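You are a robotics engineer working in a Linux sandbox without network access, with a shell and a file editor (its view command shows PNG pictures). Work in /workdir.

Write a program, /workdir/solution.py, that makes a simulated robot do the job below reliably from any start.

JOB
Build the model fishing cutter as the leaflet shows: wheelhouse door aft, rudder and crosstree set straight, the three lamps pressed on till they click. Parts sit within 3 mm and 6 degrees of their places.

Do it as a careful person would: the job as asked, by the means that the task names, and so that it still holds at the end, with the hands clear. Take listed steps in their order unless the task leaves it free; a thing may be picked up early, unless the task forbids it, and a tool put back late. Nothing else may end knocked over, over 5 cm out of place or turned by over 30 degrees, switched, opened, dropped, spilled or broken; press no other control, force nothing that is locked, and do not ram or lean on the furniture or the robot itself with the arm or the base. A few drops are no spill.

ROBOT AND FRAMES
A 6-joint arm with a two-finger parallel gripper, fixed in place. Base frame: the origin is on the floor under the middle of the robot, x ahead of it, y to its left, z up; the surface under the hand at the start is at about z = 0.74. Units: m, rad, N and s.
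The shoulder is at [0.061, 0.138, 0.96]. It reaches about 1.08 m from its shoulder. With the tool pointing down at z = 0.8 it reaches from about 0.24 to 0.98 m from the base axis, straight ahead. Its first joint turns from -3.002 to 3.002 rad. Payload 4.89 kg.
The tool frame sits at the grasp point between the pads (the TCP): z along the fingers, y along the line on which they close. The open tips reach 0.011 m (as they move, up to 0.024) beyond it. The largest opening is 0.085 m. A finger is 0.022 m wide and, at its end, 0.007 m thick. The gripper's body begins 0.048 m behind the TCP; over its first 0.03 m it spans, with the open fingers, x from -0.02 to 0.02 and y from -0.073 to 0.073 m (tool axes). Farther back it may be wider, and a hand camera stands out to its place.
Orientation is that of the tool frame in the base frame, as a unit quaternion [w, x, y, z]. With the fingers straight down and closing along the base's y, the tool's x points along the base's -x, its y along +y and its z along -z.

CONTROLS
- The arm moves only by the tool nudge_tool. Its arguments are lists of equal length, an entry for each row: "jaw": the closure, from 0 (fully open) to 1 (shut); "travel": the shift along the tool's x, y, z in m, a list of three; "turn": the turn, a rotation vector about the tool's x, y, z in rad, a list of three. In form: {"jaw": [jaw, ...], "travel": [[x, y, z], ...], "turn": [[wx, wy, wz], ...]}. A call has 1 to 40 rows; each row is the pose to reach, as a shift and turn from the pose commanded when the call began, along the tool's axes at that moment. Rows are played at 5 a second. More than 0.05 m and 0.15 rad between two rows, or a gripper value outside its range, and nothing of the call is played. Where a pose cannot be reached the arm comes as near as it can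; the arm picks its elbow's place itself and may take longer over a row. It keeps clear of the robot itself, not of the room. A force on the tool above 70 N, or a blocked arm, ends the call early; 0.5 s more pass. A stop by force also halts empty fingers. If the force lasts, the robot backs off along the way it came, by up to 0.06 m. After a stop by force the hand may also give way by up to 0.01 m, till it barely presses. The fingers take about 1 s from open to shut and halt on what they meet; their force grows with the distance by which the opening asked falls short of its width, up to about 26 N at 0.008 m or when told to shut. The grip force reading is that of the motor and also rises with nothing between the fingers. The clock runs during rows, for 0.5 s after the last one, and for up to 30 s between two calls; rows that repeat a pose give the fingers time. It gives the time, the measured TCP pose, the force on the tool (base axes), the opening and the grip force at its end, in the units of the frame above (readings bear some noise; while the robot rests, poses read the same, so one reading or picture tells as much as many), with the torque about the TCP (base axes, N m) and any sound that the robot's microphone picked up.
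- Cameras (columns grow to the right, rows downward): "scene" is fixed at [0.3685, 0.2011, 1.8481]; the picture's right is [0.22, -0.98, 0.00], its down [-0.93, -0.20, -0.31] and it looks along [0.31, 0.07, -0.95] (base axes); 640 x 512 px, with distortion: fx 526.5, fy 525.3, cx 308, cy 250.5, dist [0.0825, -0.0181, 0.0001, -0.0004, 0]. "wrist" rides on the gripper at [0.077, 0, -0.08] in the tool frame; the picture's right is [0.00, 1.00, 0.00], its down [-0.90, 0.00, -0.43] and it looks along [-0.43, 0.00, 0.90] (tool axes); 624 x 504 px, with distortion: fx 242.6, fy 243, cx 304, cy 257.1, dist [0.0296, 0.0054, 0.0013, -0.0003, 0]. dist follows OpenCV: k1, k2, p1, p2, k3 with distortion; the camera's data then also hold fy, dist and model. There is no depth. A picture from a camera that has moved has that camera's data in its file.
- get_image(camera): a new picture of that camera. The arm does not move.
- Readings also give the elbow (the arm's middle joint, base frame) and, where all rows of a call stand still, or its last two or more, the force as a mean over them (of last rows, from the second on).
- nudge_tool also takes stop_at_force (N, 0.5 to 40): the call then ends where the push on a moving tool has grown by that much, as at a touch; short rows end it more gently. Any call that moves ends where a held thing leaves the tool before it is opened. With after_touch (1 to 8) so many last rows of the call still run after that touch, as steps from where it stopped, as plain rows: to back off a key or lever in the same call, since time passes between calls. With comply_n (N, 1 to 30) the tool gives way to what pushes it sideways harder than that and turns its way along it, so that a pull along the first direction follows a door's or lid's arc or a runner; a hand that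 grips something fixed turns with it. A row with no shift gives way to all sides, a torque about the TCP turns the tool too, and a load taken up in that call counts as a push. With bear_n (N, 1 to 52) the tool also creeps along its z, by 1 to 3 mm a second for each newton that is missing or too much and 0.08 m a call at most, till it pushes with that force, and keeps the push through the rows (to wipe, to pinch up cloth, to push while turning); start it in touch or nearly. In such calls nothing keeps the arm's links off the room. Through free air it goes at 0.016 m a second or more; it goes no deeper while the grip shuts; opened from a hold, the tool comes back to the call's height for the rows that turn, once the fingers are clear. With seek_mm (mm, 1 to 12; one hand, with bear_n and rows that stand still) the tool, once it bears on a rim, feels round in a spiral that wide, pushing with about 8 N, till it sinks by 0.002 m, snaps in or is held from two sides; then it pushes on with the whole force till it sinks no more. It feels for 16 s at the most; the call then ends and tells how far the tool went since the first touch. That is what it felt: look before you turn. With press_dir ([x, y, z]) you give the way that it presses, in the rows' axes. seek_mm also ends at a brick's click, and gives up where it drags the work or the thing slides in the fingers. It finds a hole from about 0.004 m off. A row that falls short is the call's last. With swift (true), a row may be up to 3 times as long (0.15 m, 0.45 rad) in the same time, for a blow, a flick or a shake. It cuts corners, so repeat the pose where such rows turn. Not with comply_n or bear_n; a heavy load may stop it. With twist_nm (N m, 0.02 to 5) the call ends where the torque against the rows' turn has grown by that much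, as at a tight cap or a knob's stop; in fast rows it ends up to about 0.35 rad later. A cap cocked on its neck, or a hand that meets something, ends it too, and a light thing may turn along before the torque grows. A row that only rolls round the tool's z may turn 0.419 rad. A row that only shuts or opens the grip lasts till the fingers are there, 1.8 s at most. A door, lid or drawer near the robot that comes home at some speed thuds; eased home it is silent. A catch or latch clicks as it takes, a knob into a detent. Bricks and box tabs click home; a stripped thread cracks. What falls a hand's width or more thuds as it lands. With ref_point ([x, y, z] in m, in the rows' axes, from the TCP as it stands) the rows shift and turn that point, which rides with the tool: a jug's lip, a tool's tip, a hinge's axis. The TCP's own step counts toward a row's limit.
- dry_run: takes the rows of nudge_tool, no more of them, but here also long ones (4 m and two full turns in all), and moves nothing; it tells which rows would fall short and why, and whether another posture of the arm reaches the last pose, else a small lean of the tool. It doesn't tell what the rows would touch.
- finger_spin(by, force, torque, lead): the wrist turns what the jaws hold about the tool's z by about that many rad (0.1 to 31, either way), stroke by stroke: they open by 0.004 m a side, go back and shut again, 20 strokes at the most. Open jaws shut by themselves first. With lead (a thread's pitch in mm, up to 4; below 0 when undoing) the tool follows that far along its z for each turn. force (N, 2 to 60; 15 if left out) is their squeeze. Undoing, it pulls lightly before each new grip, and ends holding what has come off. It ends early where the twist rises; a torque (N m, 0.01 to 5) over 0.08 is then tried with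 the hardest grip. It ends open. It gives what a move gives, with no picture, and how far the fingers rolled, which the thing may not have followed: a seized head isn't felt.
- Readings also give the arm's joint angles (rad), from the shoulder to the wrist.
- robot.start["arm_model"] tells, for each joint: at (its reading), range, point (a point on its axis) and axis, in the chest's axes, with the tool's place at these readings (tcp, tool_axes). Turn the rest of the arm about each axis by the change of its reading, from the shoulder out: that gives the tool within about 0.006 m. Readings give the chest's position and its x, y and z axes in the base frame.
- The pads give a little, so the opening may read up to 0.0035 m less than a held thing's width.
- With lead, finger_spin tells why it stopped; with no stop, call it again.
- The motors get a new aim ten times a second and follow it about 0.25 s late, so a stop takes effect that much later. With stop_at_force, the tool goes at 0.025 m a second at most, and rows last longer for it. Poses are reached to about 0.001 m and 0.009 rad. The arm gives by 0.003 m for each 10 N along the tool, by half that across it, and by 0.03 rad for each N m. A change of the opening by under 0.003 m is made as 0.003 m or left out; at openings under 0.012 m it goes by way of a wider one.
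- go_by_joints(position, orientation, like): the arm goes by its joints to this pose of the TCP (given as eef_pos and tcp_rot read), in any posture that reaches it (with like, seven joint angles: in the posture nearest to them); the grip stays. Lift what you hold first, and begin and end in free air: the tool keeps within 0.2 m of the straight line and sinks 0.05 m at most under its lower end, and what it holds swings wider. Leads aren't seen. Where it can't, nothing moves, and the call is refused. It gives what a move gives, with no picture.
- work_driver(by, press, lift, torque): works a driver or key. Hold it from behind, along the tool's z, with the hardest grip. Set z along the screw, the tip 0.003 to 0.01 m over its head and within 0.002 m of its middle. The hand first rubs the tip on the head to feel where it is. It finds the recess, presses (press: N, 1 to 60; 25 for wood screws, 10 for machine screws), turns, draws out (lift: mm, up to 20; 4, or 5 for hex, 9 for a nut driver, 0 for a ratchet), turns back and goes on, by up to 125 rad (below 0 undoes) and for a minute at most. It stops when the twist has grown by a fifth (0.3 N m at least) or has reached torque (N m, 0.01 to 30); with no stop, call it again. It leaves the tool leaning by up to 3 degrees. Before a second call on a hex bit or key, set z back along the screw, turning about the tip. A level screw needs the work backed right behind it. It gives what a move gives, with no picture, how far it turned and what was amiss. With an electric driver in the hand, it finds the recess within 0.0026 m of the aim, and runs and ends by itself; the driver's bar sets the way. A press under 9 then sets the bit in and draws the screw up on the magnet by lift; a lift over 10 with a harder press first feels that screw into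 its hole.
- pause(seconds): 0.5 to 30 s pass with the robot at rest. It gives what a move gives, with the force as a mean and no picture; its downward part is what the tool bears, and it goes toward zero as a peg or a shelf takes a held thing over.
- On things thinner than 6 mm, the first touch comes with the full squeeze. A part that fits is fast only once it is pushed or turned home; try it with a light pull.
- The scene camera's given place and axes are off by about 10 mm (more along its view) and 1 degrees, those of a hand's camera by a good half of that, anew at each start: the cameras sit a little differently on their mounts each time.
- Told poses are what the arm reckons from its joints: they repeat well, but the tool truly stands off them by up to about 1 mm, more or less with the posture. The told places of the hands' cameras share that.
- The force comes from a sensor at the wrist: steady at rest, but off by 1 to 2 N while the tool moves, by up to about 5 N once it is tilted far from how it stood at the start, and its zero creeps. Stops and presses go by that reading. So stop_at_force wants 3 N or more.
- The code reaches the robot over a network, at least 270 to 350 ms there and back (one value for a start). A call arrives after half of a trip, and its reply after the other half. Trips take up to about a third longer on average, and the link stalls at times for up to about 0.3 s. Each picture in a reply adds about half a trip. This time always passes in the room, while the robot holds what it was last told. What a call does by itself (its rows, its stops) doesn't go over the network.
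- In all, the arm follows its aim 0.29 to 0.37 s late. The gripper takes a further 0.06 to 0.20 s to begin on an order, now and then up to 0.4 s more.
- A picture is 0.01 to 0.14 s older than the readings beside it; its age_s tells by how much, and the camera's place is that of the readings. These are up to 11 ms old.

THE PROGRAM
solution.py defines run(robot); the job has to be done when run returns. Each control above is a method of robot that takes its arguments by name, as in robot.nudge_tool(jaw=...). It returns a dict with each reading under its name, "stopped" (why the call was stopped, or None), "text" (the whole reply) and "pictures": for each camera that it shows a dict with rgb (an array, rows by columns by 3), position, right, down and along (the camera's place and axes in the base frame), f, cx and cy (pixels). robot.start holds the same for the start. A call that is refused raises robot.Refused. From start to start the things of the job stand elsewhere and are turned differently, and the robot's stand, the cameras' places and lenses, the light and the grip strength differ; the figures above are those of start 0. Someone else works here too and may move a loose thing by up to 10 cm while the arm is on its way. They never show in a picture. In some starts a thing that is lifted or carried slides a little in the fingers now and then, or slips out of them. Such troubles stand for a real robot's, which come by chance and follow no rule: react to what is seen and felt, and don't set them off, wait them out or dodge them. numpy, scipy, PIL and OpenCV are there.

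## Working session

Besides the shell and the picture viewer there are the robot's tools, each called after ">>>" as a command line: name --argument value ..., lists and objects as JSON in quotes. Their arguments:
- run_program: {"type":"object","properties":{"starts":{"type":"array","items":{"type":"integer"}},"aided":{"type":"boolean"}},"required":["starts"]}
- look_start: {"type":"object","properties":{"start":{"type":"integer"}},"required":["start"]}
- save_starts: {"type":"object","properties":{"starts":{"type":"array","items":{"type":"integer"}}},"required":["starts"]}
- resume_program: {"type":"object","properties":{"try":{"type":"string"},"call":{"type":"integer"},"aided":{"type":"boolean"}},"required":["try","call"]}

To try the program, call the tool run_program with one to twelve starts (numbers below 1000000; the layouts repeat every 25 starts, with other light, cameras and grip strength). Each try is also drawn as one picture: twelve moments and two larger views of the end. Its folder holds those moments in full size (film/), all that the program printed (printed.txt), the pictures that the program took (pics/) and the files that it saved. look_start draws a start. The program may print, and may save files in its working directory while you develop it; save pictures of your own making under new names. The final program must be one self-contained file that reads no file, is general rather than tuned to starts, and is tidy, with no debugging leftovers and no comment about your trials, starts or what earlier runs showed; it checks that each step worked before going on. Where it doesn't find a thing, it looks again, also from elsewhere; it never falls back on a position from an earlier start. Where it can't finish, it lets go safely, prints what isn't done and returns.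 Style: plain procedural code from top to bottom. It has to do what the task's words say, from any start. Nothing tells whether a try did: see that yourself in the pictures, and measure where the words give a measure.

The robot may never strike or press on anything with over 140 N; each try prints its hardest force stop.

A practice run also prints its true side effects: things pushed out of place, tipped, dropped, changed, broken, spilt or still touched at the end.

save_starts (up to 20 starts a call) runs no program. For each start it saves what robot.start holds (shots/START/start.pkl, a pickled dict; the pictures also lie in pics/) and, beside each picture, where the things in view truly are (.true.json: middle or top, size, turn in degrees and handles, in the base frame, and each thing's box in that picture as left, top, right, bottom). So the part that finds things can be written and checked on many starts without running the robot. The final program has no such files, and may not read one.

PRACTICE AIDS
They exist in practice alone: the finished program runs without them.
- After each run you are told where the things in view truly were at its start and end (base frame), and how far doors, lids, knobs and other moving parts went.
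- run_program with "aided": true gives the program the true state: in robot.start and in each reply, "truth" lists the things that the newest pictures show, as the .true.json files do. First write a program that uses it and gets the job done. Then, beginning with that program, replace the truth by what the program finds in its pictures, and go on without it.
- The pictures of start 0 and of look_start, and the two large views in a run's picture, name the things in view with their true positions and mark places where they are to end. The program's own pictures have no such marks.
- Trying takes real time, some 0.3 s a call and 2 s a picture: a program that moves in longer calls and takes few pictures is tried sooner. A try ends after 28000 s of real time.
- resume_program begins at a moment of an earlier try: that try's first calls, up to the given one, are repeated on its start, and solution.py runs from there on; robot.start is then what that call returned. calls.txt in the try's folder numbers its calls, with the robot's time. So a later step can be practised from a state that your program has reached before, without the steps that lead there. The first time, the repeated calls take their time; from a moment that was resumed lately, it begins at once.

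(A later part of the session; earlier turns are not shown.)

```bash
cd /workdir/dev; cat p1_models.py; cat p2_see.py
```

```text
# ---------------------------------------------------------------- the kit: x forward, y to port, z up from a part's foot

CLOTH = (108, 138, 112)
WHITE, WOOD, TEAK, DECK = (300, 300, 300), (265, 210, 150), (235, 180, 95), (215, 171, 116)
BRASS, RED, ORANGE, GLASS = (235, 195, 70), (275, 105, 85), (250, 168, 85), (195, 220, 228)
BLACK, GREY, IRON, SKY = (12, 10, 8), (80, 74, 62), (85, 88, 88), (182, 245, 285)
RAIL = [(-182.7, 0, 91.2), (-176, 21.6, 90.5), (-155, 41.3, 89.6), (-110, 57.3, 88.3), (-50, 62.9, 87), (10, 63.2, 87),
        (70, 59.1, 88.8), (120, 47.3, 92.2), (165, 26.4, 96.4), (194, 1.0, 100.9)]


def hull_body():
    mirrored = [(x, -y, z) for x, y, z in RAIL[:0:-1]] + RAIL
    spline = CubicSpline(np.arange(len(mirrored)), mirrored)
    t = np.linspace(0, len(mirrored) - 1, 55)
    outer = spline(t)
    inner = outer + 3.5 * unit(np.cross(spline(t, 1), (0, 0, 1)))
    solids = []
    for i in range(len(t) - 1):
        top, along = np.array([outer[i], outer[i + 1], inner[i], inner[i + 1]]), unit(spline(t[i], 1))
        marks = [edge(p - along, p + along) for p in (outer[i], inner[i])]
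        solids.append(solid(np.vstack([top, top * (0.98, 0.98, 0) + (0, 0, 81)]), WHITE, marks))
    side = outer[len(t) // 2:]
    for a, b in zip(side[:-3:3], side[3::3]):
        rim = np.array([(p[0] * 0.98, s * p[1] * 0.98, 82) for p in (a, b) for s in (1, -1)])
        solids.append(solid(np.vstack([rim, rim - (0, 0, 1)]), DECK, []))
        solids.append(solid(np.vstack([rim - (0, 0, 0.5), rim * (0.95, 0.8, 0.4)]), VAGUE))
    solids += [slab(0, 132, 52, 0, 10, VAGUE), slab(0, 80, 36, 10, 40, VAGUE), block(-188, 172, -4, 4, 16, 70, VAGUE),
               block(186, 200, -4, 4, 60, 108, VAGUE), block(-186, -177, -4, 4, 60, 94, VAGUE)]
    return solids + tray(5.5, 24.1, 27.1, 4.3, 82, 93.8, WHITE) + tray(55.5, 14, 24, 3, 82, 88.7, (204, 157, 100)) + [
        slab(5.5, 19.8, 22.8, 82, 82.5, (53, 43, 34)),
        rod(95.5, 0, 10.6, 82, 103.8, WHITE), bore(95.5, 0, 6, 103.8, GREY),
        slab(-154.5, 8.1, 8.1, 82, 103.8, WHITE), slab(-154.5, 4.25, 4.25, 103.7, 103.85, GREY),
        rod(139.5, 0, 4, 82, 96.5, WOOD), rod(-193.3, 0, 6.6, 48.5, 76, BRASS), bore(-193.3, 0, 3.2, 76),
        rod(-101.5, 16, 3, 82, 161.5, WOOD), rod(-101.5, -16, 3, 82, 161.5, WOOD)]


def deck_seams():
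    ends = [(-172, 180), (-172, 172), (-168, 160), (-160, 145), (-148, 125), (-128, 100)]
    return [block(*ends[abs(k)], 8.87 * k - 1.15, 8.87 * k + 1.15, 81.9, 82.03, (134, 101, 64)) for k in range(-5, 6)]


def lamp(colour):
    return shape([rod(0, 0, 7, 0, 10.7, BRASS), rod(0, 0, 7.3, 10.7, 22, colour), rod(0, 0, 5.5, 22, 23.3, colour),
                  bore(0, 0, 3.2, 0, (75, 35, 5))])


def lifebuoy():
    solids = []
    for i in range(12):
        ends = [pose(turn=(0, 0, (i + k) * np.pi / 6)) for k in (-0.5, 0.5)]
        section = [(11.5 + 5 * np.cos(a), 0, 5 + 5 * np.sin(a)) for a in np.arange(8) * np.pi / 4]
        a, b = (carry(T, (11.7, 0, 5)) for T in ends)
        marks = [edge(a, b, 5), edge(a, b, -5), edge(*(carry(ends[0], (r, 0, 9.7)) for r in (9.5, 13.5)))]
        solids.append(solid(np.vstack([carry(T, section) for T in ends]), WHITE if i % 3 == 0 else RED, marks))
    return shape(solids)


def dowel_holes(x, z, colour):
    return [bore(x, y, 3.5, z, colour) for y in (-16, 16)]


def leaflet():
    return shape([plate([(0, 0), (3, 0), (-48, 83), (-51, 82)], 210, (315, 308, 302)),
                  plate([(-48, 83), (-51, 82), (-156, 258), (-159, 256)], 210, VAGUE),
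                  plate([(-6, 0), (-160, 250), (-186, 0)], 208, VAGUE)])


SHAPES = {
    "camera": shape([slab(0, 5, 5, -5, 5, VAGUE)]),
    "plain hull": shape(hull_body()), "hull": shape(hull_body() + deck_seams()),
    "rack": shape([block(-69.6, 34.6, -194.7, 24, 0, 12, (195, 145, 85)), rod(0, 0, 10.5, 12, 33.6, (180, 135, 65)),
                   block(-8, 8, -65, -49, 12, 33.6, (180, 135, 65)), rod(0, -112.7, 5.5, 12, 26, (180, 135, 65)),
                   rod(0, -169.7, 6.5, 12, 71, (180, 135, 65))]),
    "leaflet": leaflet(),
    "casing": shape([slab(0, 50, 28, 0, 20, WHITE), rod(32, 0, 4, 20, 38.6, WOOD)] + dowel_holes(-20, 20, GREY)),
    "wheelhouse": shape([slab(0, 23.8, 24.7, 0, 40.2, (190, 140, 95)), block(-24.2, -23, -9.2, 9.2, 2.5, 37, WHITE)]
                        + [block(x - 6.2, x + 6.2, -25.1, 25.1, 21.3, 35.8, GLASS) for x in (0, 15)]
                        + [block(23, 24.2, y - 6.2, y + 6.2, 21.3, 35.8, GLASS) for y in (-15.5, 0, 15.5)]
                        + dowel_holes(0, 40.2, (45, 15, 0))),
    "roof": shape([slab(0, 28, 29, 0, 8.5, (175, 180, 192))] + dowel_holes(0, 8.5, BLACK) + dowel_holes(0, 0, BLACK)),
    "funnel": shape([rod(0, 0, 9.85, 0, 28.4, IRON), rod(0, 0, 9.85, 28.4, 38.8, (235, 208, 85)),
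                     rod(0, 0, 9.85, 38.8, 48, IRON), bore(0, 0, 4.35, 48, BLACK)]),
    "hatch": shape([slab(0, 19.3, 22.3, 0, 7.5, VAGUE), slab(0, 25, 28, 7.5, 15.5, (83, 136, 97)), rod(0, 0, 5.5, 15.5, 29.6, WOOD)]),
    "box": shape([slab(0, 10.5, 20.5, 0, 4.3, (190, 115, 45)), slab(0, 14, 24, 4.3, 16, ORANGE), slab(0, 7, 18, 16, 17, VAGUE)]
                 + tray(0, 14, 24, 3.1, 16, 23, ORANGE)),
    "capstan": shape([rod(0, 0, 12, 0, 4, IRON), rod(0, 0, 9.5, 4, 15.5, IRON),
                      rod(0, 0, 12, 15.5, 25, (130, 137, 143)), bore(0, 0, 4.3, 25, BLACK)]),
    "crosstree": shape([slab(0, 7.1, 34, 0, 8.7, WHITE), bore(0, 0, 3.8, 8.7, GREY), bore(0, 0, 3.8, 0, GREY)]),
    "lifebuoy": lifebuoy(),
    "red lamp": lamp((262, 88, 70)), "green lamp": lamp((65, 210, 108)), "yellow lamp": lamp((292, 264, 118)),
    "main mast": shape([rod(0, 0, 5.75, 0, 105, TEAK), rod(0, 0, 3.4, 105, 139.2, (330, 330, 330))]),
    "mizzen mast": shape([slab(0, 4, 4, 0, 22, TEAK), rod(0, 0, 5.8, 22, 119.3, TEAK), rod(0, 0, 2.9, 119.3, 135.5, TEAK),
                          plate([(-5, 48.2), (-66.6, 54.3), (-5, 114.2)], 0.8, (245, 145, 98)),
                          plate([(-5, 44.8), (-69.4, 50.6), (-69.4, 54.6), (-5, 48.8)], 2, WOOD)]),
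    "flag": shape([rod(0, 0, 7, 0, 30.7, WOOD), block(-42.5, -6.5, -1, 1, 4, 31, RED),
                   block(-42.7, -6.5, -1.2, 1.2, 15, 20.1, WHITE), block(-22.2, -17.6, -1.25, 1.25, 3.7, 31.3, WHITE)]),
    "rudder": shape([block(-26.3, 4.5, -5.8, 5.8, 0, 19.3, SKY), rod(0, 0, 2.8, -22, 0, VAGUE),
                     plate([(-9.6, 0), (-26.3, 0), (-45.8, -26), (-45.8, -54.3), (-9.6, -54.3)], 3, (140, 80, 55))]),
}


def turns(n, height=None):
    """The poses that look alike: n turns about z and, with a height, the same upside down."""
    alike = [pose(turn=(0, 0, 2 * np.pi * k / n)) for k in range(n)]
    return alike + ([T @ pose((0, 0, height), (np.pi, 0, 0)) for T in alike] if height else [])


ALIKE = {kind: turns(1) for kind in SHAPES}
ALIKE.update({kind: turns(24) for kind in ("funnel", "capstan", "main mast", "red lamp", "green lamp", "yellow lamp")})
ALIKE.update(roof=turns(2, 8.5), hatch=turns(2), box=turns(2), crosstree=turns(2, 8.7), lifebuoy=turns(24, 10))
RACKED = {"main mast": pose((0, 0, 12)), "mizzen mast": pose((0, -57, 12), (0, -0.025, 0)),
          "flag": pose((0, -112.8, 26), (0, -0.044, 0)), "rudder": pose((0, -169.7, 71), (0, -0.045, 0))}

# The leaflet's order: part, what carries it, its place on that, and how far it slides onto its pin or into its socket.
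STEPS = [("casing", "hull", (-81.5, 0, 82), 80), ("rudder", "hull", (-193.3, 0, 76), 24),
         ("wheelhouse", "hull", (-101.5, 0, 102), 60), ("funnel", "casing", (32, 0, 20), 20),
         ("roof", "hull", (-101.5, 0, 142.2), 20),
         ("green lamp", "hull", (-101.5, -16, 150.7), 11.5), ("red lamp", "hull", (-101.5, 16, 150.7), 11.5),
         ("hatch", "hull", (5.5, 0, 86.3), 7.5), ("box", "hull", (55.5, 0, 84.4), 4.3), ("capstan", "hull", (139.5, 0, 82), 16),
         ("upper box", "box", (0, 0, 18.7), 4.3), ("lifebuoy", "hatch", (0, 0, 15.5), 15.5),
         ("mizzen mast", "hull", (-154.5, 0, 82), 22), ("main mast", "hull", (95.5, 0, 82), 22),
         ("flag", "mizzen mast", (0, 0, 119.3), 18), ("crosstree", "main mast", (0, 0, 105), 35),
         ("yellow lamp", "main mast", (0, 0, 128.5), 11.5)]

# ---------------------------------------------------------------- what a camera should see

SHADOW = 20
CHANCE = np.random.default_rng(0)
state = {}


def thing(kind, at, on=None):
    """on is what the pose is given in: None for the base frame, "hand", or another thing."""
    return dict(kind=kind, shape=SHAPES[kind], pose=at, on=on, lost=False, fell=False, clicked=False)


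def is_lost(item):
    return item["lost"] or isinstance(item["on"], dict) and is_lost(item["on"])


def known():
    return [item for item in state["kit"].values() if not is_lost(item)]


def riders(item):
    above = [other for other in state["kit"].values() if other["on"] is item]
    return above + [rider for other in above for rider in riders(other)]


def all_but(*items):
    return [other for other in known() if not any(other is item for item in items)]


def where(item, view=None):
    if item["on"] is None:
        return item["pose"]
    if isinstance(item["on"], str):
        return (view or state)["hand"] @ item["pose"]
    return where(item["on"], view) @ item["pose"]


def pixels(view, points):
    p = carry(inverse(where(view["camera"], view)), points)
    depth = np.maximum(p[..., 2], 1.0)
    x, y = np.clip(p[..., 0] / depth, -3, 3), np.clip(p[..., 1] / depth, -3, 3)
    (k1, k2, p1, p2, k3), r = view["dist"], x * x + y * y
    gain = 1 + r * (k1 + r * (k2 + r * k3))
    u = x * gain + 2 * p1 * x * y + p2 * (r + 2 * x * x)
    v = y * gain + p1 * (r + 2 * y * y) + 2 * p2 * x * y
    uv = np.stack([u, v], -1) * np.diag(view["lens"])[:2] + view["lens"][:2, 2]
    return np.where((p[..., 2:] > 10) & (r[..., None] < 4), uv, -1e3)


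def rays(view, uv):
    flat = cv2.undistortPoints(np.array(uv, float).reshape(-1, 1, 2), view["lens"], view["dist"]).reshape(-1, 2)
    return unit(np.c_[flat, np.ones(len(flat))] @ where(view["camera"], view)[:3, :3].T)


def eye(view):
    return where(view["camera"], view)[:3, 3]


def at_height(view, uv, z):
    d = rays(view, uv)
    return eye(view) + d * ((z - eye(view)[2]) / np.minimum(d[:, 2], -0.05))[:, None]


def in_picture(view, uv, border=2):
    h, w = view["rgb"].shape[:2]
    return np.all((uv > border) & (uv < (w - 1 - border, h - 1 - border)), axis=-1)


def colour_at(view, uv):
    flat = np.asarray(uv, np.float32).reshape(-1, 2)
    rows = np.resize(flat, (len(flat) // 1000 + 1, 1000, 2))
    found = cv2.remap(view["rgb"], rows, None, cv2.INTER_LINEAR, borderMode=cv2.BORDER_REPLICATE)
    return found.reshape(-1, 3)[:len(flat)].reshape(np.shape(uv)[:-1] + (3,))


def cast(view, directions, things):
    """Distance, colour and index of the thing (-1 for the table) that each ray from the camera meets."""
    origin = eye(view)
    depth = (state["table"] - 1.5 - origin[2]) / np.minimum(directions[:, 2], -1e-3)
    colour = np.tile(np.array(CLOTH, float), (len(directions), 1))
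    owner = np.full(len(directions), -1)
    for k, item in enumerate(things):
        body, T = item["shape"], where(item, view)
        to = carry(T, body["middle"]) - origin
        near = np.flatnonzero((directions @ to) ** 2 > to @ to - body["radius"] ** 2)
        if not len(near):
            continue
        o, d = (origin - T[:3, 3]) @ T[:3, :3], directions[near] @ T[:3, :3]
        to = body["middles"] - o
        ray, part = np.nonzero((d @ to.T) ** 2 > np.sum(to * to, 1) - body["radii"] ** 2)
        normals = body["planes"][:, :, :3]
        slope = (normals[part] @ d[ray, :, None])[:, :, 0] + 1e-12
        t = -(normals @ o + body["planes"][:, :, 3])[part] / slope
        entries = np.where(slope < 0, t, -np.inf)
        face, enter = entries.argmax(1), entries.max(1)
        hit = np.flatnonzero((enter < np.where(slope > 0, t, np.inf).min(1)) & (enter > 0) & (enter < depth[near[ray]]))
        hit = hit[np.argsort(-enter[hit])]
        upward = normals[part[hit], face[hit]] @ T[2, :3]
        seen = near[ray[hit]]
        depth[seen], owner[seen] = enter[hit], k
        lit = body["colours"][part[hit]]
        colour[seen] = np.maximum(lit - ((25 + 0.33 * lit.mean(1)) * (1 - np.maximum(upward, -0.3)))[:, None], 0)
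    return depth, colour, owner


def outline(view, item, things):
    """The item's edges that should show: own coordinates, normal in the picture, step in colour across."""
    T, samples = where(item, view), item["shape"]["edges"]
    points, along = carry(T, samples[:, :3]), samples[:, 3:6] @ T[:3, :3].T
    across = np.cross(along, unit(points - eye(view)))
    points = points + unit(across) * samples[:, 6:]
    index = np.flatnonzero(in_picture(view, pixels(view, points), 4) & (length(across) > 0.15))
    points, along, sight = points[index], along[index], points[index] - eye(view)
    side = unit(across[index]) * length(sight)[:, None] / view["lens"][0, 0]
    depth, colour, owner = cast(view, unit(np.vstack([sight, sight - side, sight + side])), things + view["fingers"])
    colour[owner < 0] -= SHADOW
    n = len(index)
    step = colour[2 * n:] - colour[n:2 * n]
    good = (depth[:n] > length(sight) - 1.5) & (np.nan_to_num(length(step)) > 18)
    uv = pixels(view, points)
    normal = unit(pixels(view, points + along * 0.1) - uv)[:, ::-1] * (1, -1)
    normal *= np.sign(np.sum(normal * (pixels(view, points + side) - uv), 1))[:, None]
    return dict(points=carry(inverse(T), points[good]), uv=uv[good], normal=normal[good], step=step[good], index=index[good])


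def edge_strength(view, uv, normal, step):
    change = colour_at(view, uv + normal) - colour_at(view, uv - normal)
    wanted = np.sum(change * unit(step), -1)
    other_hue = np.std(change - wanted[..., None] * unit(step), -1)
    return (wanted - 0.6 * other_hue) / (0.45 * length(step) + 20)


def snap(view, edges, reach):
    """How far along its normal each edge really lies in the picture, and how clear it is there."""
    offsets = np.arange(-reach - 1, reach + 1.01, 0.5)
    normal = edges["normal"][:, None]
    strength = edge_strength(view, edges["uv"][:, None] + normal * offsets[:, None], normal, edges["step"][:, None])
    before, here, after = strength[:, :-2], strength[:, 1:-1], strength[:, 2:]
    peaks = np.where((here >= before) & (here > after), np.minimum(here, 1.2), 0) * np.exp(-0.5 * (offsets[1:-1] / reach) ** 2)
    rows, best = np.arange(len(peaks)), peaks.argmax(1)
    a, b, c = before[rows, best], here[rows, best], after[rows, best]
    offset = offsets[best + 1] + np.clip(0.25 * (a - c) / np.minimum(a - 2 * b + c, -1e-6), -0.5, 0.5)
    return offset, np.where((peaks[rows, best] > 0) & (b > 0.12), np.minimum(b, 1.0), 0)


def displaced(T, about, step):
    middle = carry(T, about)
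    return pose(middle + step[:3], step[3:]) @ shifted(T, -middle)


def fit(views, shown, free, reaches=(5, 3, 2, 1.5)):
    """Moves the free things, each given with six standard deviations in the axes of what it is on, till the edges
    of the shown things lie on those in the views. Returns the share of each shown thing's edges that was found."""
    first, things = [item["pose"] for item, _ in free], all_but(*shown) + shown
    spread = np.array([s for _, s in free], float).ravel()
    used, x = np.flatnonzero(spread), np.zeros(np.count_nonzero(spread))

    def settle(values):
        full = np.zeros(len(spread))
        full[used] = values * spread[used]
        for (item, _), T, step in zip(free, first, full.reshape(-1, 6)):
            item["pose"] = displaced(T, item["shape"]["middle"], step)

    def misses(values):
        settle(values)
        return np.concatenate([np.sum((pixels(v, carry(where(item, v), e["points"])) - e["uv"]) * e["normal"], 1) - offset
                               for v, item, e, offset, _ in matches])

    for reach in reaches:
        matches = []
        for view, item in itertools.product(views, shown):
            edges = outline(view, item, things)
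            matches.append((view, item, edges) + snap(view, edges, reach))
        trust = np.concatenate([m[4] for m in matches])
        miss = misses(x)
        slopes = np.array([(misses(x + 1e-3 * e) - miss) / 1e-3 for e in np.eye(len(x))]).reshape(len(x), -1).T
        step = np.zeros(len(x))
        for scale in (reach / 2, reach / 3, reach / 4, reach / 4):
            weight = trust / (1 + ((miss + slopes @ step) / scale) ** 2) / scale ** 2 / 4
            weighted = slopes.T * weight
            step = -np.linalg.solve(weighted @ slopes + np.eye(len(x)), weighted @ miss + x)
        x = x + step
    found = (np.abs(misses(x)) < 1.0) & (trust > 0)
    owner = np.concatenate([np.full(len(m[3]), i % len(shown)) for i, m in enumerate(matches)])
    return [found[owner == i].sum() / max(np.sum(owner == i), 20) for i in range(len(shown))]



def refit(views, item, spread, tries, reaches=(8, 5, 3, 2, 1.5)):
    """Fits the item from its present pose and from others round it, and keeps the best."""
    first, best = item["pose"], (-1, None)
    for k in range(tries):
        item["pose"] = displaced(first, item["shape"]["middle"], CHANCE.normal(size=6) * spread * (k > 0))
        share = fit(views, [item], [(item, spread)], reaches)[0]
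        best = max(best, (share, item["pose"]), key=lambda b: b[0])
    item["pose"] = best[1]
    return best[0]


def best_views(views, item, count):
    """Those of the views that show the item largest."""
    others, sizes = all_but(item, *riders(item)), []
    for view in views:
        points = carry(where(item, view), CHANCE.permutation(item["shape"]["edges"])[:80, :3])
        distance = length(points - eye(view))
        free = cast(view, unit(points - eye(view)), others + view["fingers"])[0] > distance - 3
        share = np.mean(free & in_picture(view, pixels(view, points)))
        sizes.append(share / distance.mean() * (share > 0.35))
    return [views[i] for i in np.argsort(sizes)[::-1][:count] if sizes[i]]
```

```bash
cd /workdir/dev; cat p3_arm.py; cat p5_find.py
```

```text
# ---------------------------------------------------------------- the arm: reach, room and motion

FULL_WIDTH, STRETCH, ROLL = 85.2, 803.0, 2.88
UP = np.array([0.0, 0.0, 1.0])
CAMERA_MOUNT = pose((77, 0, -80), (0, -0.4444, 0)) @ pose(turn=(0, 0, np.pi / 2))
MOUNT_PLAY = (8, 6, 12, 0.012, 0.012, 0.012)


class Mishap(Exception):
    """A move did not do what it should: the step is begun anew."""


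class GiveUp(Exception):
    """The job can't be finished."""


def tip_reach(width):
    return np.sqrt(58 ** 2 - (width / 2 - 5.5) ** 2) - 33.6


def finger_solids(width, margin=0.0):
    tip, half, solids = tip_reach(width), width / 2, []
    for outline_yz, half_x in (
            ([(half, tip), (half + 7, tip), (half + 7, tip - 38), (half, tip - 38)], 11),
            ([(half + 7, tip - 8), (half + 12.5, tip - 11), (half + 14, tip - 42), (half + 7, tip - 42)], 8),
            ([(half + 1.5, tip - 38), (half + 14, tip - 38), (half + 14, tip - 48), (22, -78), (7, -78), (7, -72)], 19.5),
            ([(half + 7, tip - 36), (half + 20, tip - 36), (half + 33, tip - 46), (max(half + 33, 60), -72), (40, -92), (25, -70)], 13.5)):
        grown = outline_yz + margin * np.sign(outline_yz - np.mean(outline_yz, 0))
        for side in (1, -1):
            solids.append(solid([(x, side * y, z) for y, z in grown for x in (-half_x - margin, half_x + margin)], VAGUE))
    return solids + [block(-20, 20, -37, 37, -78, -48, VAGUE)]


@functools.lru_cache(None)
def hand_shape(width):
    return shape(finger_solids(width) + [rod(0, 0, 44, -200, -78, VAGUE), block(30, 100, -26, 26, -118, -70, VAGUE)])


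def hand_with(width, item=None, hold=None):
    """The hand's shape, with a box round the item where hold is that item's pose in the hand."""
    if item is None:
        return hand_shape(round(width))
    corners = item["shape"]["corners"]
    box = list(itertools.product(*zip(corners.min(0), corners.max(0))))
    return shape(hand_shape(round(width))["solids"] + [solid(carry(hold, box), VAGUE)])


def posture(T):
    """The arm's joints for a hand pose, how far it is stretched, and the roll of its last joint."""
    wrist = T[:3, 3] - 242 * T[:3, 2] - state["shoulder"]
    swing = np.arctan2(wrist[1], wrist[0]) - np.arcsin(min(134 / length(wrist[:2]), 1))
    side = np.array([-np.sin(swing), np.cos(swing), 0])
    out = unit(np.cross(T[:3, 2], side))
    reach = wrist - 100 * out - 134 * side
    stretch = length(reach)
    along = (425 ** 2 - 392 ** 2 + stretch ** 2) / (2 * stretch)
    elbow = unit(reach) * along + np.cross(unit(reach), side) * np.sqrt(max(425 ** 2 - along ** 2, 0))
    joints = state["shoulder"] + np.array([138 * side, elbow + 138 * side, elbow, reach, reach + 134 * side, wrist])
    return joints, stretch, np.arctan2(np.cross(T[:3, 0], out) @ T[:3, 2], -out @ T[:3, 0])


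def reachable(T):
    _, stretch, roll = posture(T)
    return 230 < stretch < STRETCH and abs(roll) < ROLL and T[2, 2] < -0.4


def hand_at(point, pointing, roll):
    """The hand pose with its fingers along pointing and the last joint at roll."""
    T, z = pose(point), unit(np.array(pointing, float))
    y = unit(np.cross(z, (1, 0, 0)))
    T[:3, :3] = np.column_stack([np.cross(y, z), y, z])
    return T @ pose(turn=(0, 0, roll - posture(T)[2]))


def drawn_in(T):
    """The same pose, moved toward the robot as far as it takes to be in reach."""
    roll = posture(T)[2]
    while posture(T)[1] > STRETCH - 1:
        T = hand_at(T[:3, 3] - 4 * unit((T[:3, 3] - state["shoulder"]) * (1, 1, 0)), T[:3, 2], roll)
    return T


def obstacles(*without):
    return np.vstack([np.zeros((0, 3))] + [carry(where(t), skin(t["shape"])) for t in all_but(state["held"], *without)])


def clearance(T, body, points):
    """The least gap, up to 30 mm, from the hand and the arm to the points."""
    local = carry(inverse(T), points)
    local = local[np.all((local > body["corners"].min(0) - 30) & (local < body["corners"].max(0) + 30), axis=1)]
    planes = body["planes"].reshape(-1, 4)
    gap = (local @ planes[:, :3].T + planes[:, 3]).reshape(len(local), len(body["planes"]), FACES).max(2).min(initial=30)
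    joints = posture(T)[0]
    high = points[points[:, 2] > joints[:, 2].min() - 100]
    for a, b in zip(joints, joints[1:]):
        nearest = a + np.outer(np.clip((high - a) @ (b - a) / ((b - a) @ (b - a)), 0, 1), b - a)
        gap = min(gap, length(high - nearest).min(initial=999) - 68)
    return gap


def over_table(T, body):
    return carry(T, body["corners"])[:, 2].min() - state["table"]


def note(reply):
    w, x, y, z = reply["tcp_rot"]
    state["read"] = pose(np.array(reply["eef_pos"]) * 1000, Rotation.from_quat([x, y, z, w]).as_rotvec())
    state["hand"] = shifted(state["read"], state["offset"])
    state["width"] = reply["width"] * 1000
    state["sounds"] += str(reply.get("heard") or "")


def play(poses, **options):
    """Takes the hand through the poses. Returns whether it was stopped on the way."""
    while poses:
        rows = [inverse(state["hand"]) @ T for T in poses[:40]]
        rows = list(itertools.takewhile(lambda row: length(turn_of(row)) < 2.2, rows))
        reply = state["robot"].nudge_tool(jaw=[state["jaw"]] * len(rows), travel=[(row[:3, 3] / 1000).tolist() for row in rows],
                                          turn=[turn_of(row).tolist() for row in rows], **options)
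        note(reply)
        log_play(reply, poses[len(rows) - 1], len(rows), options)  # DEV
        item = state["held"]
        if item and state["width"] < state["grip"] - 4:
            item.update(pose=where(item), on=None, lost=True, fell=True)
            state["held"] = None
            raise Mishap(f"the {item['kind']} slipped out")
        if reply["stopped"]:
            return True
        poses = poses[len(rows):]
    return False


def straight(start, end, step=40.0):
    change = inverse(start) @ end
    n = int(max(length(change[:3, 3]) / step, length(turn_of(change)) / 0.11)) + 1
    return [start @ pose(change[:3, 3] * (i + 1) / n, turn_of(change) * (i + 1) / n) for i in range(n)]


def slide(end, step=40.0, **options):
    return play(straight(state["hand"], end, step) + [end], **options)


def set_width(width):
    state["jaw"] = float(np.clip(1 - width / FULL_WIDTH, 0, 1))
    play([state["hand"]] * 4)


def route(start, end, height):
    """Up to the height, round the robot and down again."""
    ends = []
    for T in (start, end):
        x, y, z = T[:3, 3] - state["shoulder"] * (1, 1, 0)
        bearing = np.arctan2(y, x)
        ends.append(np.r_[bearing, np.hypot(x, y), z, T[:3, 2] @ pose(turn=(0, 0, bearing))[:3, :3], posture(T)[2]])
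    corners = [ends[0]] + [np.r_[e[:2], max(e[2], height), e[3:]] for e in ends] + [ends[1]]
    poses = [start]
    for a, b in zip(corners, corners[1:]):
        change = np.abs(b - a)
        n = int(max(length(change[:3] * (max(a[1], b[1]), 1, 1)) / 42, (change[0] + length(change[3:6]) + change[6]) / 0.13) + 0.999)
        for v in np.linspace(a, b, n + 1)[1:]:
            swing = pose(state["shoulder"] * (1, 1, 0), (0, 0, v[0]))
            poses += straight(poses[-1], drawn_in(hand_at(carry(swing, (v[1], 0, v[2])), swing[:3, :3] @ v[3:6], v[6])), 46)
    return poses[1:] + straight(poses[-1], end)


def go(end, width=None):
    """Takes the hand, with what it holds, to a pose by the lowest route that is clear."""
    held, start, points = state["held"], state["hand"], obstacles()
    body = hand_with(max(state["width"], width or 0), held, held and held["pose"])

    def room(T):
        return min(clearance(T, body, points), over_table(T, body) - 35)

    tight = [(T[:3, 3], min(room(T) - 2, 20)) for T in (start, end)]
    best = (-np.inf, None)
    for height in min(start[2, 3], end[2, 3]) + np.arange(0, 330, 30):
        poses = route(start, end, height)
        spare = min(room(T) - min([20] + [gap for at, gap in tight if length((T[:3, 3] - at)[:2]) < 12]) for T in poses)
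        best = max(best, (spare, poses), key=lambda b: b[0])
        if spare >= 0:
            break
    if width is not None:
        state["jaw"] = float(np.clip(1 - width / FULL_WIDTH, 0, 1))
    log("  go", end[:3, 3].round(), "height", round(height), "spare", round(best[0], 1), [round(g) for _, g in tight])  # DEV
    play(best[1] + [end])
    miss = inverse(end) @ state["hand"]
    return length(miss[:3, 3]) < 6 and length(turn_of(miss)) < 0.06


def make_view(picture, camera=None, gain=1):
    told = pose(np.array(picture["position"]) * 1000)
    told[:3, :3] = Rotation.from_matrix(np.column_stack([picture[k] for k in ("right", "down", "along")])).as_matrix()
    lens = np.array([[picture["f"], 0, picture["cx"]], [0, picture.get("fy", picture["f"]), picture["cy"]], [0, 0, 1]])
    return dict(rgb=np.float32(picture["rgb"]) * gain, lens=lens, dist=np.array(picture.get("dist", np.zeros(5)), float),
                camera=camera or thing("camera", told), hand=told @ inverse(CAMERA_MOUNT), fingers=[])


def balance(views):
    """Scales the views' colours so that the cloth has its usual one, and returns the gain."""
    some = np.vstack([view["rgb"][::3, ::3].reshape(-1, 3) for view in views])
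    green = some[(some[:, 1] > 1.06 * some[:, 0]) & (some[:, 1] > 1.06 * some[:, 2]) & (some[:, 1] > 45)]
    gain = np.float32(CLOTH / np.median(green, 0)) if len(green) > 300 else 1
    for view in views:
        view["rgb"] *= gain
    return gain


def look():
    picture = state["robot"].get_image(camera="wrist")["pictures"]["wrist"]
    view = make_view(picture, state["camera"], state["gain"])
    view["fingers"] = [dict(shape=shape(finger_solids(state["width"], 0.8)), pose=np.eye(4), on="hand")]
    state["offset"] = view["hand"][:3, 3] - state["read"][:3, 3]
    state["hand"] = shifted(state["read"], state["offset"])
    keep(view, picture)  # DEV
    return view

# ---------------------------------------------------------------- finding things by their colours

FLAT = np.array([1, 1, 0, 0, 0, 1])
SEEN, FOUND = 0.42, 0.55


def outline_table(views):
    spots = [np.zeros((0, 2))]
    for view in views:
        rgb = cv2.blur(view["rgb"], (3, 3))
        green = (rgb[..., 1] > 1.12 * rgb[..., 0]) & (rgb[..., 1] > 1.1 * rgb[..., 2]) & (rgb[..., 1] > 50)
        _, label, stats, _ = cv2.connectedComponentsWithStats(cv2.erode(green.astype(np.uint8), np.ones((3, 3))))
        uv = np.argwhere((label > 0) & (stats[label, 4] > 2500))[::5, ::-1]
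        if len(uv):
            spots.append(at_height(view, uv, state["table"])[:, :2])
    if len(spots) == 1:
        raise GiveUp("the table does not show")
    state["corners"] = cv2.boxPoints(cv2.minAreaRect(np.float32(np.vstack(spots)))).astype(float)
    state["sides"] = ConvexHull(state["corners"]).equations


def inside_table(spots):
    return -(np.asarray(spots)[..., :2] @ state["sides"][:, :2].T + state["sides"][:, 2]).max(-1)


def table_grid(spacing):
    spans = (np.arange(low, high, spacing) for low, high in zip(state["corners"].min(0), state["corners"].max(0)))
    spots = np.stack(np.meshgrid(*spans), -1).reshape(-1, 2)
    return spots[inside_table(spots) > 0]


def tones(rgb):
    """Brightness and two colour differences: shade changes mainly the first."""
    return np.asarray(rgb, np.float32) @ np.float32([[1 / 3, 1, 0], [1 / 3, -1, -1], [1 / 3, 0, 1]])


def misfit(seen, wanted):
    bright, red, blue = np.moveaxis(seen - wanted, -1, 0)
    bright = bright - np.clip(bright, -50 - 0.4 * wanted[..., 0], 50)
    tolerance = 13 + 0.22 * np.hypot(wanted[..., 1], wanted[..., 2])
    return 1 - np.exp(-(bright / 30) ** 2 - (red ** 2 + blue ** 2) / tolerance ** 2)


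def paint(item):
    """Random points on the open surface of the item and of what it carries: place, normal and tone."""
    rows = []
    for part in [item] + riders(item):
        body, T = part["shape"], inverse(where(item)) @ where(part)
        triangles = np.vstack([s["triangles"] for s in body["solids"]])
        owner = np.concatenate([np.full(len(s["triangles"]), k) for k, s in enumerate(body["solids"])])
        normals = np.cross(triangles[:, 1] - triangles[:, 0], triangles[:, 2] - triangles[:, 0])
        area = length(normals) * np.isfinite(body["colours"][owner, 0])
        pick = CHANCE.choice(len(area), int(area.sum() * 150 / item["shape"]["radius"] ** 2), p=area / area.sum())
        points = np.sum(CHANCE.dirichlet((1, 1, 1), len(pick))[:, :, None] * triangles[pick], 1)
        inside = np.array([s["corners"].mean(0) for s in body["solids"]])[owner[pick]]
        normals = unit(normals[pick]) * np.sign(np.sum(normals[pick] * (points - inside), 1))[:, None]
        free = (body["planes"] @ np.c_[points + 0.02 * normals, np.ones(len(pick))].T).max(1).min(0) > 0
        rows.append(np.c_[carry(T, points), normals @ T[:3, :3].T, tones(body["colours"][owner[pick]])][free])
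    return CHANCE.permutation(np.vstack(rows))[:400]


def explain(view):
    """Notes for each pixel how far off the known things lie, and how little it looks like them."""
    h, w = view["rgb"].shape[:2]
    grid = np.stack(np.meshgrid(np.arange(1, w + 1, 3), np.arange(1, h + 1, 3)), -1)
    directions = rays(view, grid)
    depth, colour, owner = cast(view, directions, known() + view["fingers"])
    beyond = (owner < 0) & (inside_table(eye(view) + directions * depth[:, None]) < 5)
    layers = np.float32(np.c_[tones(colour), depth, beyond]).reshape(grid.shape[:2] + (5,)).repeat(3, 0).repeat(3, 1)[:h, :w]
    view["tones"], view["depth"] = tones(view["rgb"]), layers[..., 3]
    near = [np.roll(layers[..., :3], by, (0, 1)) for by in ((0, 0), (2, 2), (-2, 2), (2, -2), (-2, -2))]
    view["surprise"] = np.where(layers[..., 4], 0.6, np.min([misfit(view["tones"], tone) for tone in near], 0))


def probe(view, points):
    """Whether the view shows each point, and the surprise and the tone there."""
    uv = pixels(view, points)
    shown = in_picture(view, uv)
    u, v = np.moveaxis(np.where(shown[..., None], uv + 0.5, 0).astype(int), -1, 0)
    surprise = view["surprise"][v, u]
    shown &= (view["depth"][v, u] > length(points - eye(view)) - 3) & np.isfinite(surprise)
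    return shown, np.where(shown, surprise, 0), view["tones"][v, u]


def likeness(views, samples, poses):
    """For each pose: how much better the part there explains the views than the known things do."""
    points = samples[:, :3] @ poses[:, :3, :3].transpose(0, 2, 1) + poses[:, None, :3, 3]
    normals = samples[:, 3:6] @ poses[:, :3, :3].transpose(0, 2, 1)
    gain = np.zeros(len(poses))
    for view in views:
        some = np.flatnonzero(in_picture(view, pixels(view, points[:, :12])).any(1))
        shown, surprise, tone = probe(view, points[some])
        sight = eye(view) - points[some]
        weight = shown * np.maximum(np.sum(normals[some] * unit(sight), -1), 0) * 300 / length(sight)
        gain[some] += np.mean(weight * (surprise - misfit(tone, samples[:, 6:])), 1)
    return gain


def climb(views, samples, T, spread):
    """A random search for the likeliest pose near T. Returns its likeness and the pose."""
    about = samples[:, :3].mean(0)
    for scale in (1, 1, 0.7, 0.5, 0.3, 0.2):
        poses = np.array([T] + [displaced(T, about, step) for step in CHANCE.normal(size=(60, 6)) * spread * scale])
        score = likeness(views, samples, poses)
        T = poses[score.argmax()]
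    return score.max(), T


@functools.lru_cache(None)
def rests(kind):
    """The ways in which a part can lie on a flat top at height 0, the steadiest first."""
    body, downs = SHAPES[kind], []
    planes, middle = ConvexHull(body["corners"]).equations, skin(body).mean(0)
    heights = -(planes[:, :3] @ middle + planes[:, 3])
    for i in np.argsort(heights):
        steady = np.max(planes[:, :3] @ (middle + planes[i, :3] * heights[i]) + planes[:, 3]) < 1e-3 and heights[i] < 52
        if steady and all(down @ S[:3, :3] @ planes[i, :3] < 0.8 for down in downs for S in ALIKE[kind]):
            downs.append(planes[i, :3])
    lying = [pose(turn=Rotation.align_vectors([-UP], [down])[0].as_rotvec()) for down in downs]
    return [shifted(T, -UP * carry(T, body["corners"])[:, 2].min()) for T in lying]


def guesses(views, item, ways, on_deck=False):
    """The likeliest poses of the item, resting in one of these ways on the table or the deck, best first."""
    body, samples, found = item["shape"], paint(item), []
    spacing = np.clip(body["radius"] / 5, 5, 30)
    spots, floor, free = table_grid(spacing), state["table"], FLAT
    if on_deck:
        x, y, _ = carry(inverse(state["kit"]["hull"]["pose"]), np.c_[spots, 0 * spots[:, 0]]).T
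        spots, floor, free = spots[np.abs(y) < np.interp(x, *np.transpose(RAIL)[:2], -1, -1)], floor + 86, 1
    for rest in ways:
        upper = samples[samples[:, 3:6] @ rest[2, :3] > -0.3]
        middle = carry(rest, upper[upper[:, 3:6] @ rest[2, :3] > 0.3, :3]).mean(0)
        points = np.c_[spots, np.full(len(spots), floor + middle[2])]
        shown, surprise = np.sum([probe(view, points)[:2] for view in views], 0)
        seeds = points[np.argsort(-surprise / (shown + 0.5))[:min(500, np.sum(surprise > 0.3 * shown + 0.1))]]
        turned = [pose(turn=(0, 0, a)) @ shifted(rest, -middle) for a in np.arange(16) * np.pi / 8]
        poses = np.tile(turned, (len(seeds), 1, 1))
        poses[:, :3, 3] += np.repeat(seeds, len(turned), 0)
        score, middles = likeness(views, upper[:40], poses), poses[:, :3, :3] @ body["middle"] + poses[:, :3, 3]
        for _ in range(4):
            if score.max(initial=0) > 0:
                best = score.argmax()
                found.append(climb(views, samples, poses[best], free * np.r_[[0.6 * spacing] * 3, [0.25] * 3]) + (free,))
                score[length(middles - middles[best]) < body["radius"]] = 0
    return sorted((guess for guess in found if guess[0] > 0.02), key=lambda guess: -guess[0])


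def match(views, item, found):
    """Fits the item's edges at each guess, turned every way. Keeps the best pose and returns the share of edges found."""
    body, samples, best = item["shape"], paint(item), (0, 0, item["pose"])
    slack = max(body["radius"] / 12, 3)
    reaches = (20, 14, 10, 7) * bool(slack > 8) + (5, 3, 2, 1.5)
    for (_, T, free), quarter in itertools.product([guess for guess in found[:6] if guess[0] > 0.4 * found[0][0]], range(4)):
        spread = free * np.r_[[slack] * 3, [0.15] * 3]
        score, item["pose"] = climb(views, samples, displaced(T, body["middle"], np.r_[0, 0, 0, UP * quarter * np.pi / 2]), spread)
        showing = best_views(views, item, 4)
        if score > 0.45 * found[0][0] and showing:
            share = np.mean(fit(showing, [item] + riders(item), [(item, 1.5 * spread)], reaches))
            log("      ", item["kind"], round(score, 2), round(share, 2), six(item["pose"]))  # DEV
            best = max(best, (share + 0.3 * score / found[0][0], share, item["pose"]), key=lambda b: b[0])
    item["pose"] = best[2]
    return best[1]


def locate(views, item):
    """Looks for a lost thing in the views: first the way it usually lies, then every way and on the deck too."""
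    kind, last = item["kind"], item["pose"]
    for view in views:
        explain(view)
    share = 0
    if not item["fell"] and kind not in RACKED:
        share = match(views, item, guesses(views, item, rests(kind)[:1] if "lamp" in kind else [np.eye(4)]))
    if share < FOUND and kind in GRIPS:
        found = guesses(views, item, rests(kind)) + guesses(views, item, rests(kind), on_deck=True)
        for T in [last] + places_for(item):
            found.append(climb(views, paint(item), T, np.array([3, 3, 6, 0.1, 0.1, 0.2])) + (1,))
        share = match(views, item, sorted((guess for guess in found if guess[0] > 0.02), key=lambda guess: -guess[0]))
    item["lost"] = share < FOUND
    if item["lost"]:
        item["pose"] = last
    log(" locate", kind, round(share, 2), six(item["pose"]))  # DEV


def calibrate(views, guess):
    """Finds the hull's pose and the camera's true seat on the hand from views at several rolls of the hand."""
    hull, camera = thing("plain hull", guess), state["camera"]
    samples = paint(hull)
    for view in views:
        explain(view)
    for along, turn in itertools.product((0, 20, -20), turns(2)):
        camera["pose"] = CAMERA_MOUNT @ pose((0, 0, along))
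        seen = [climb([view], samples, guess @ turn, FLAT * (20, 20, 0, 0, 0, 0.1))[1] for view in views]
        slopes = np.vstack([np.c_[np.eye(2), -view["hand"][:2, :2]] for view in views])
        x, y, dx, dy = np.linalg.lstsq(slopes, np.concatenate([T[:2, 3] for T in seen]), rcond=None)[0]
        hull["pose"] = pose((x, y, state["table"]), (0, 0, np.angle(sum(np.exp(1j * heading(T)) for T in seen))))
        camera["pose"] = shifted(camera["pose"], (dx, dy, 0))
        share = fit(views, [hull], [(camera, MOUNT_PLAY), (hull, (15, 15, 1, 0, 0, 0.1))], (24, 20, 16, 12, 10, 8, 6, 4, 3, 2))[0]
        log("  calibrate", round(share, 2), np.round([dx, dy]))  # DEV
        if share > FOUND:
            return hull["pose"]
    camera["pose"] = CAMERA_MOUNT
    return None
```

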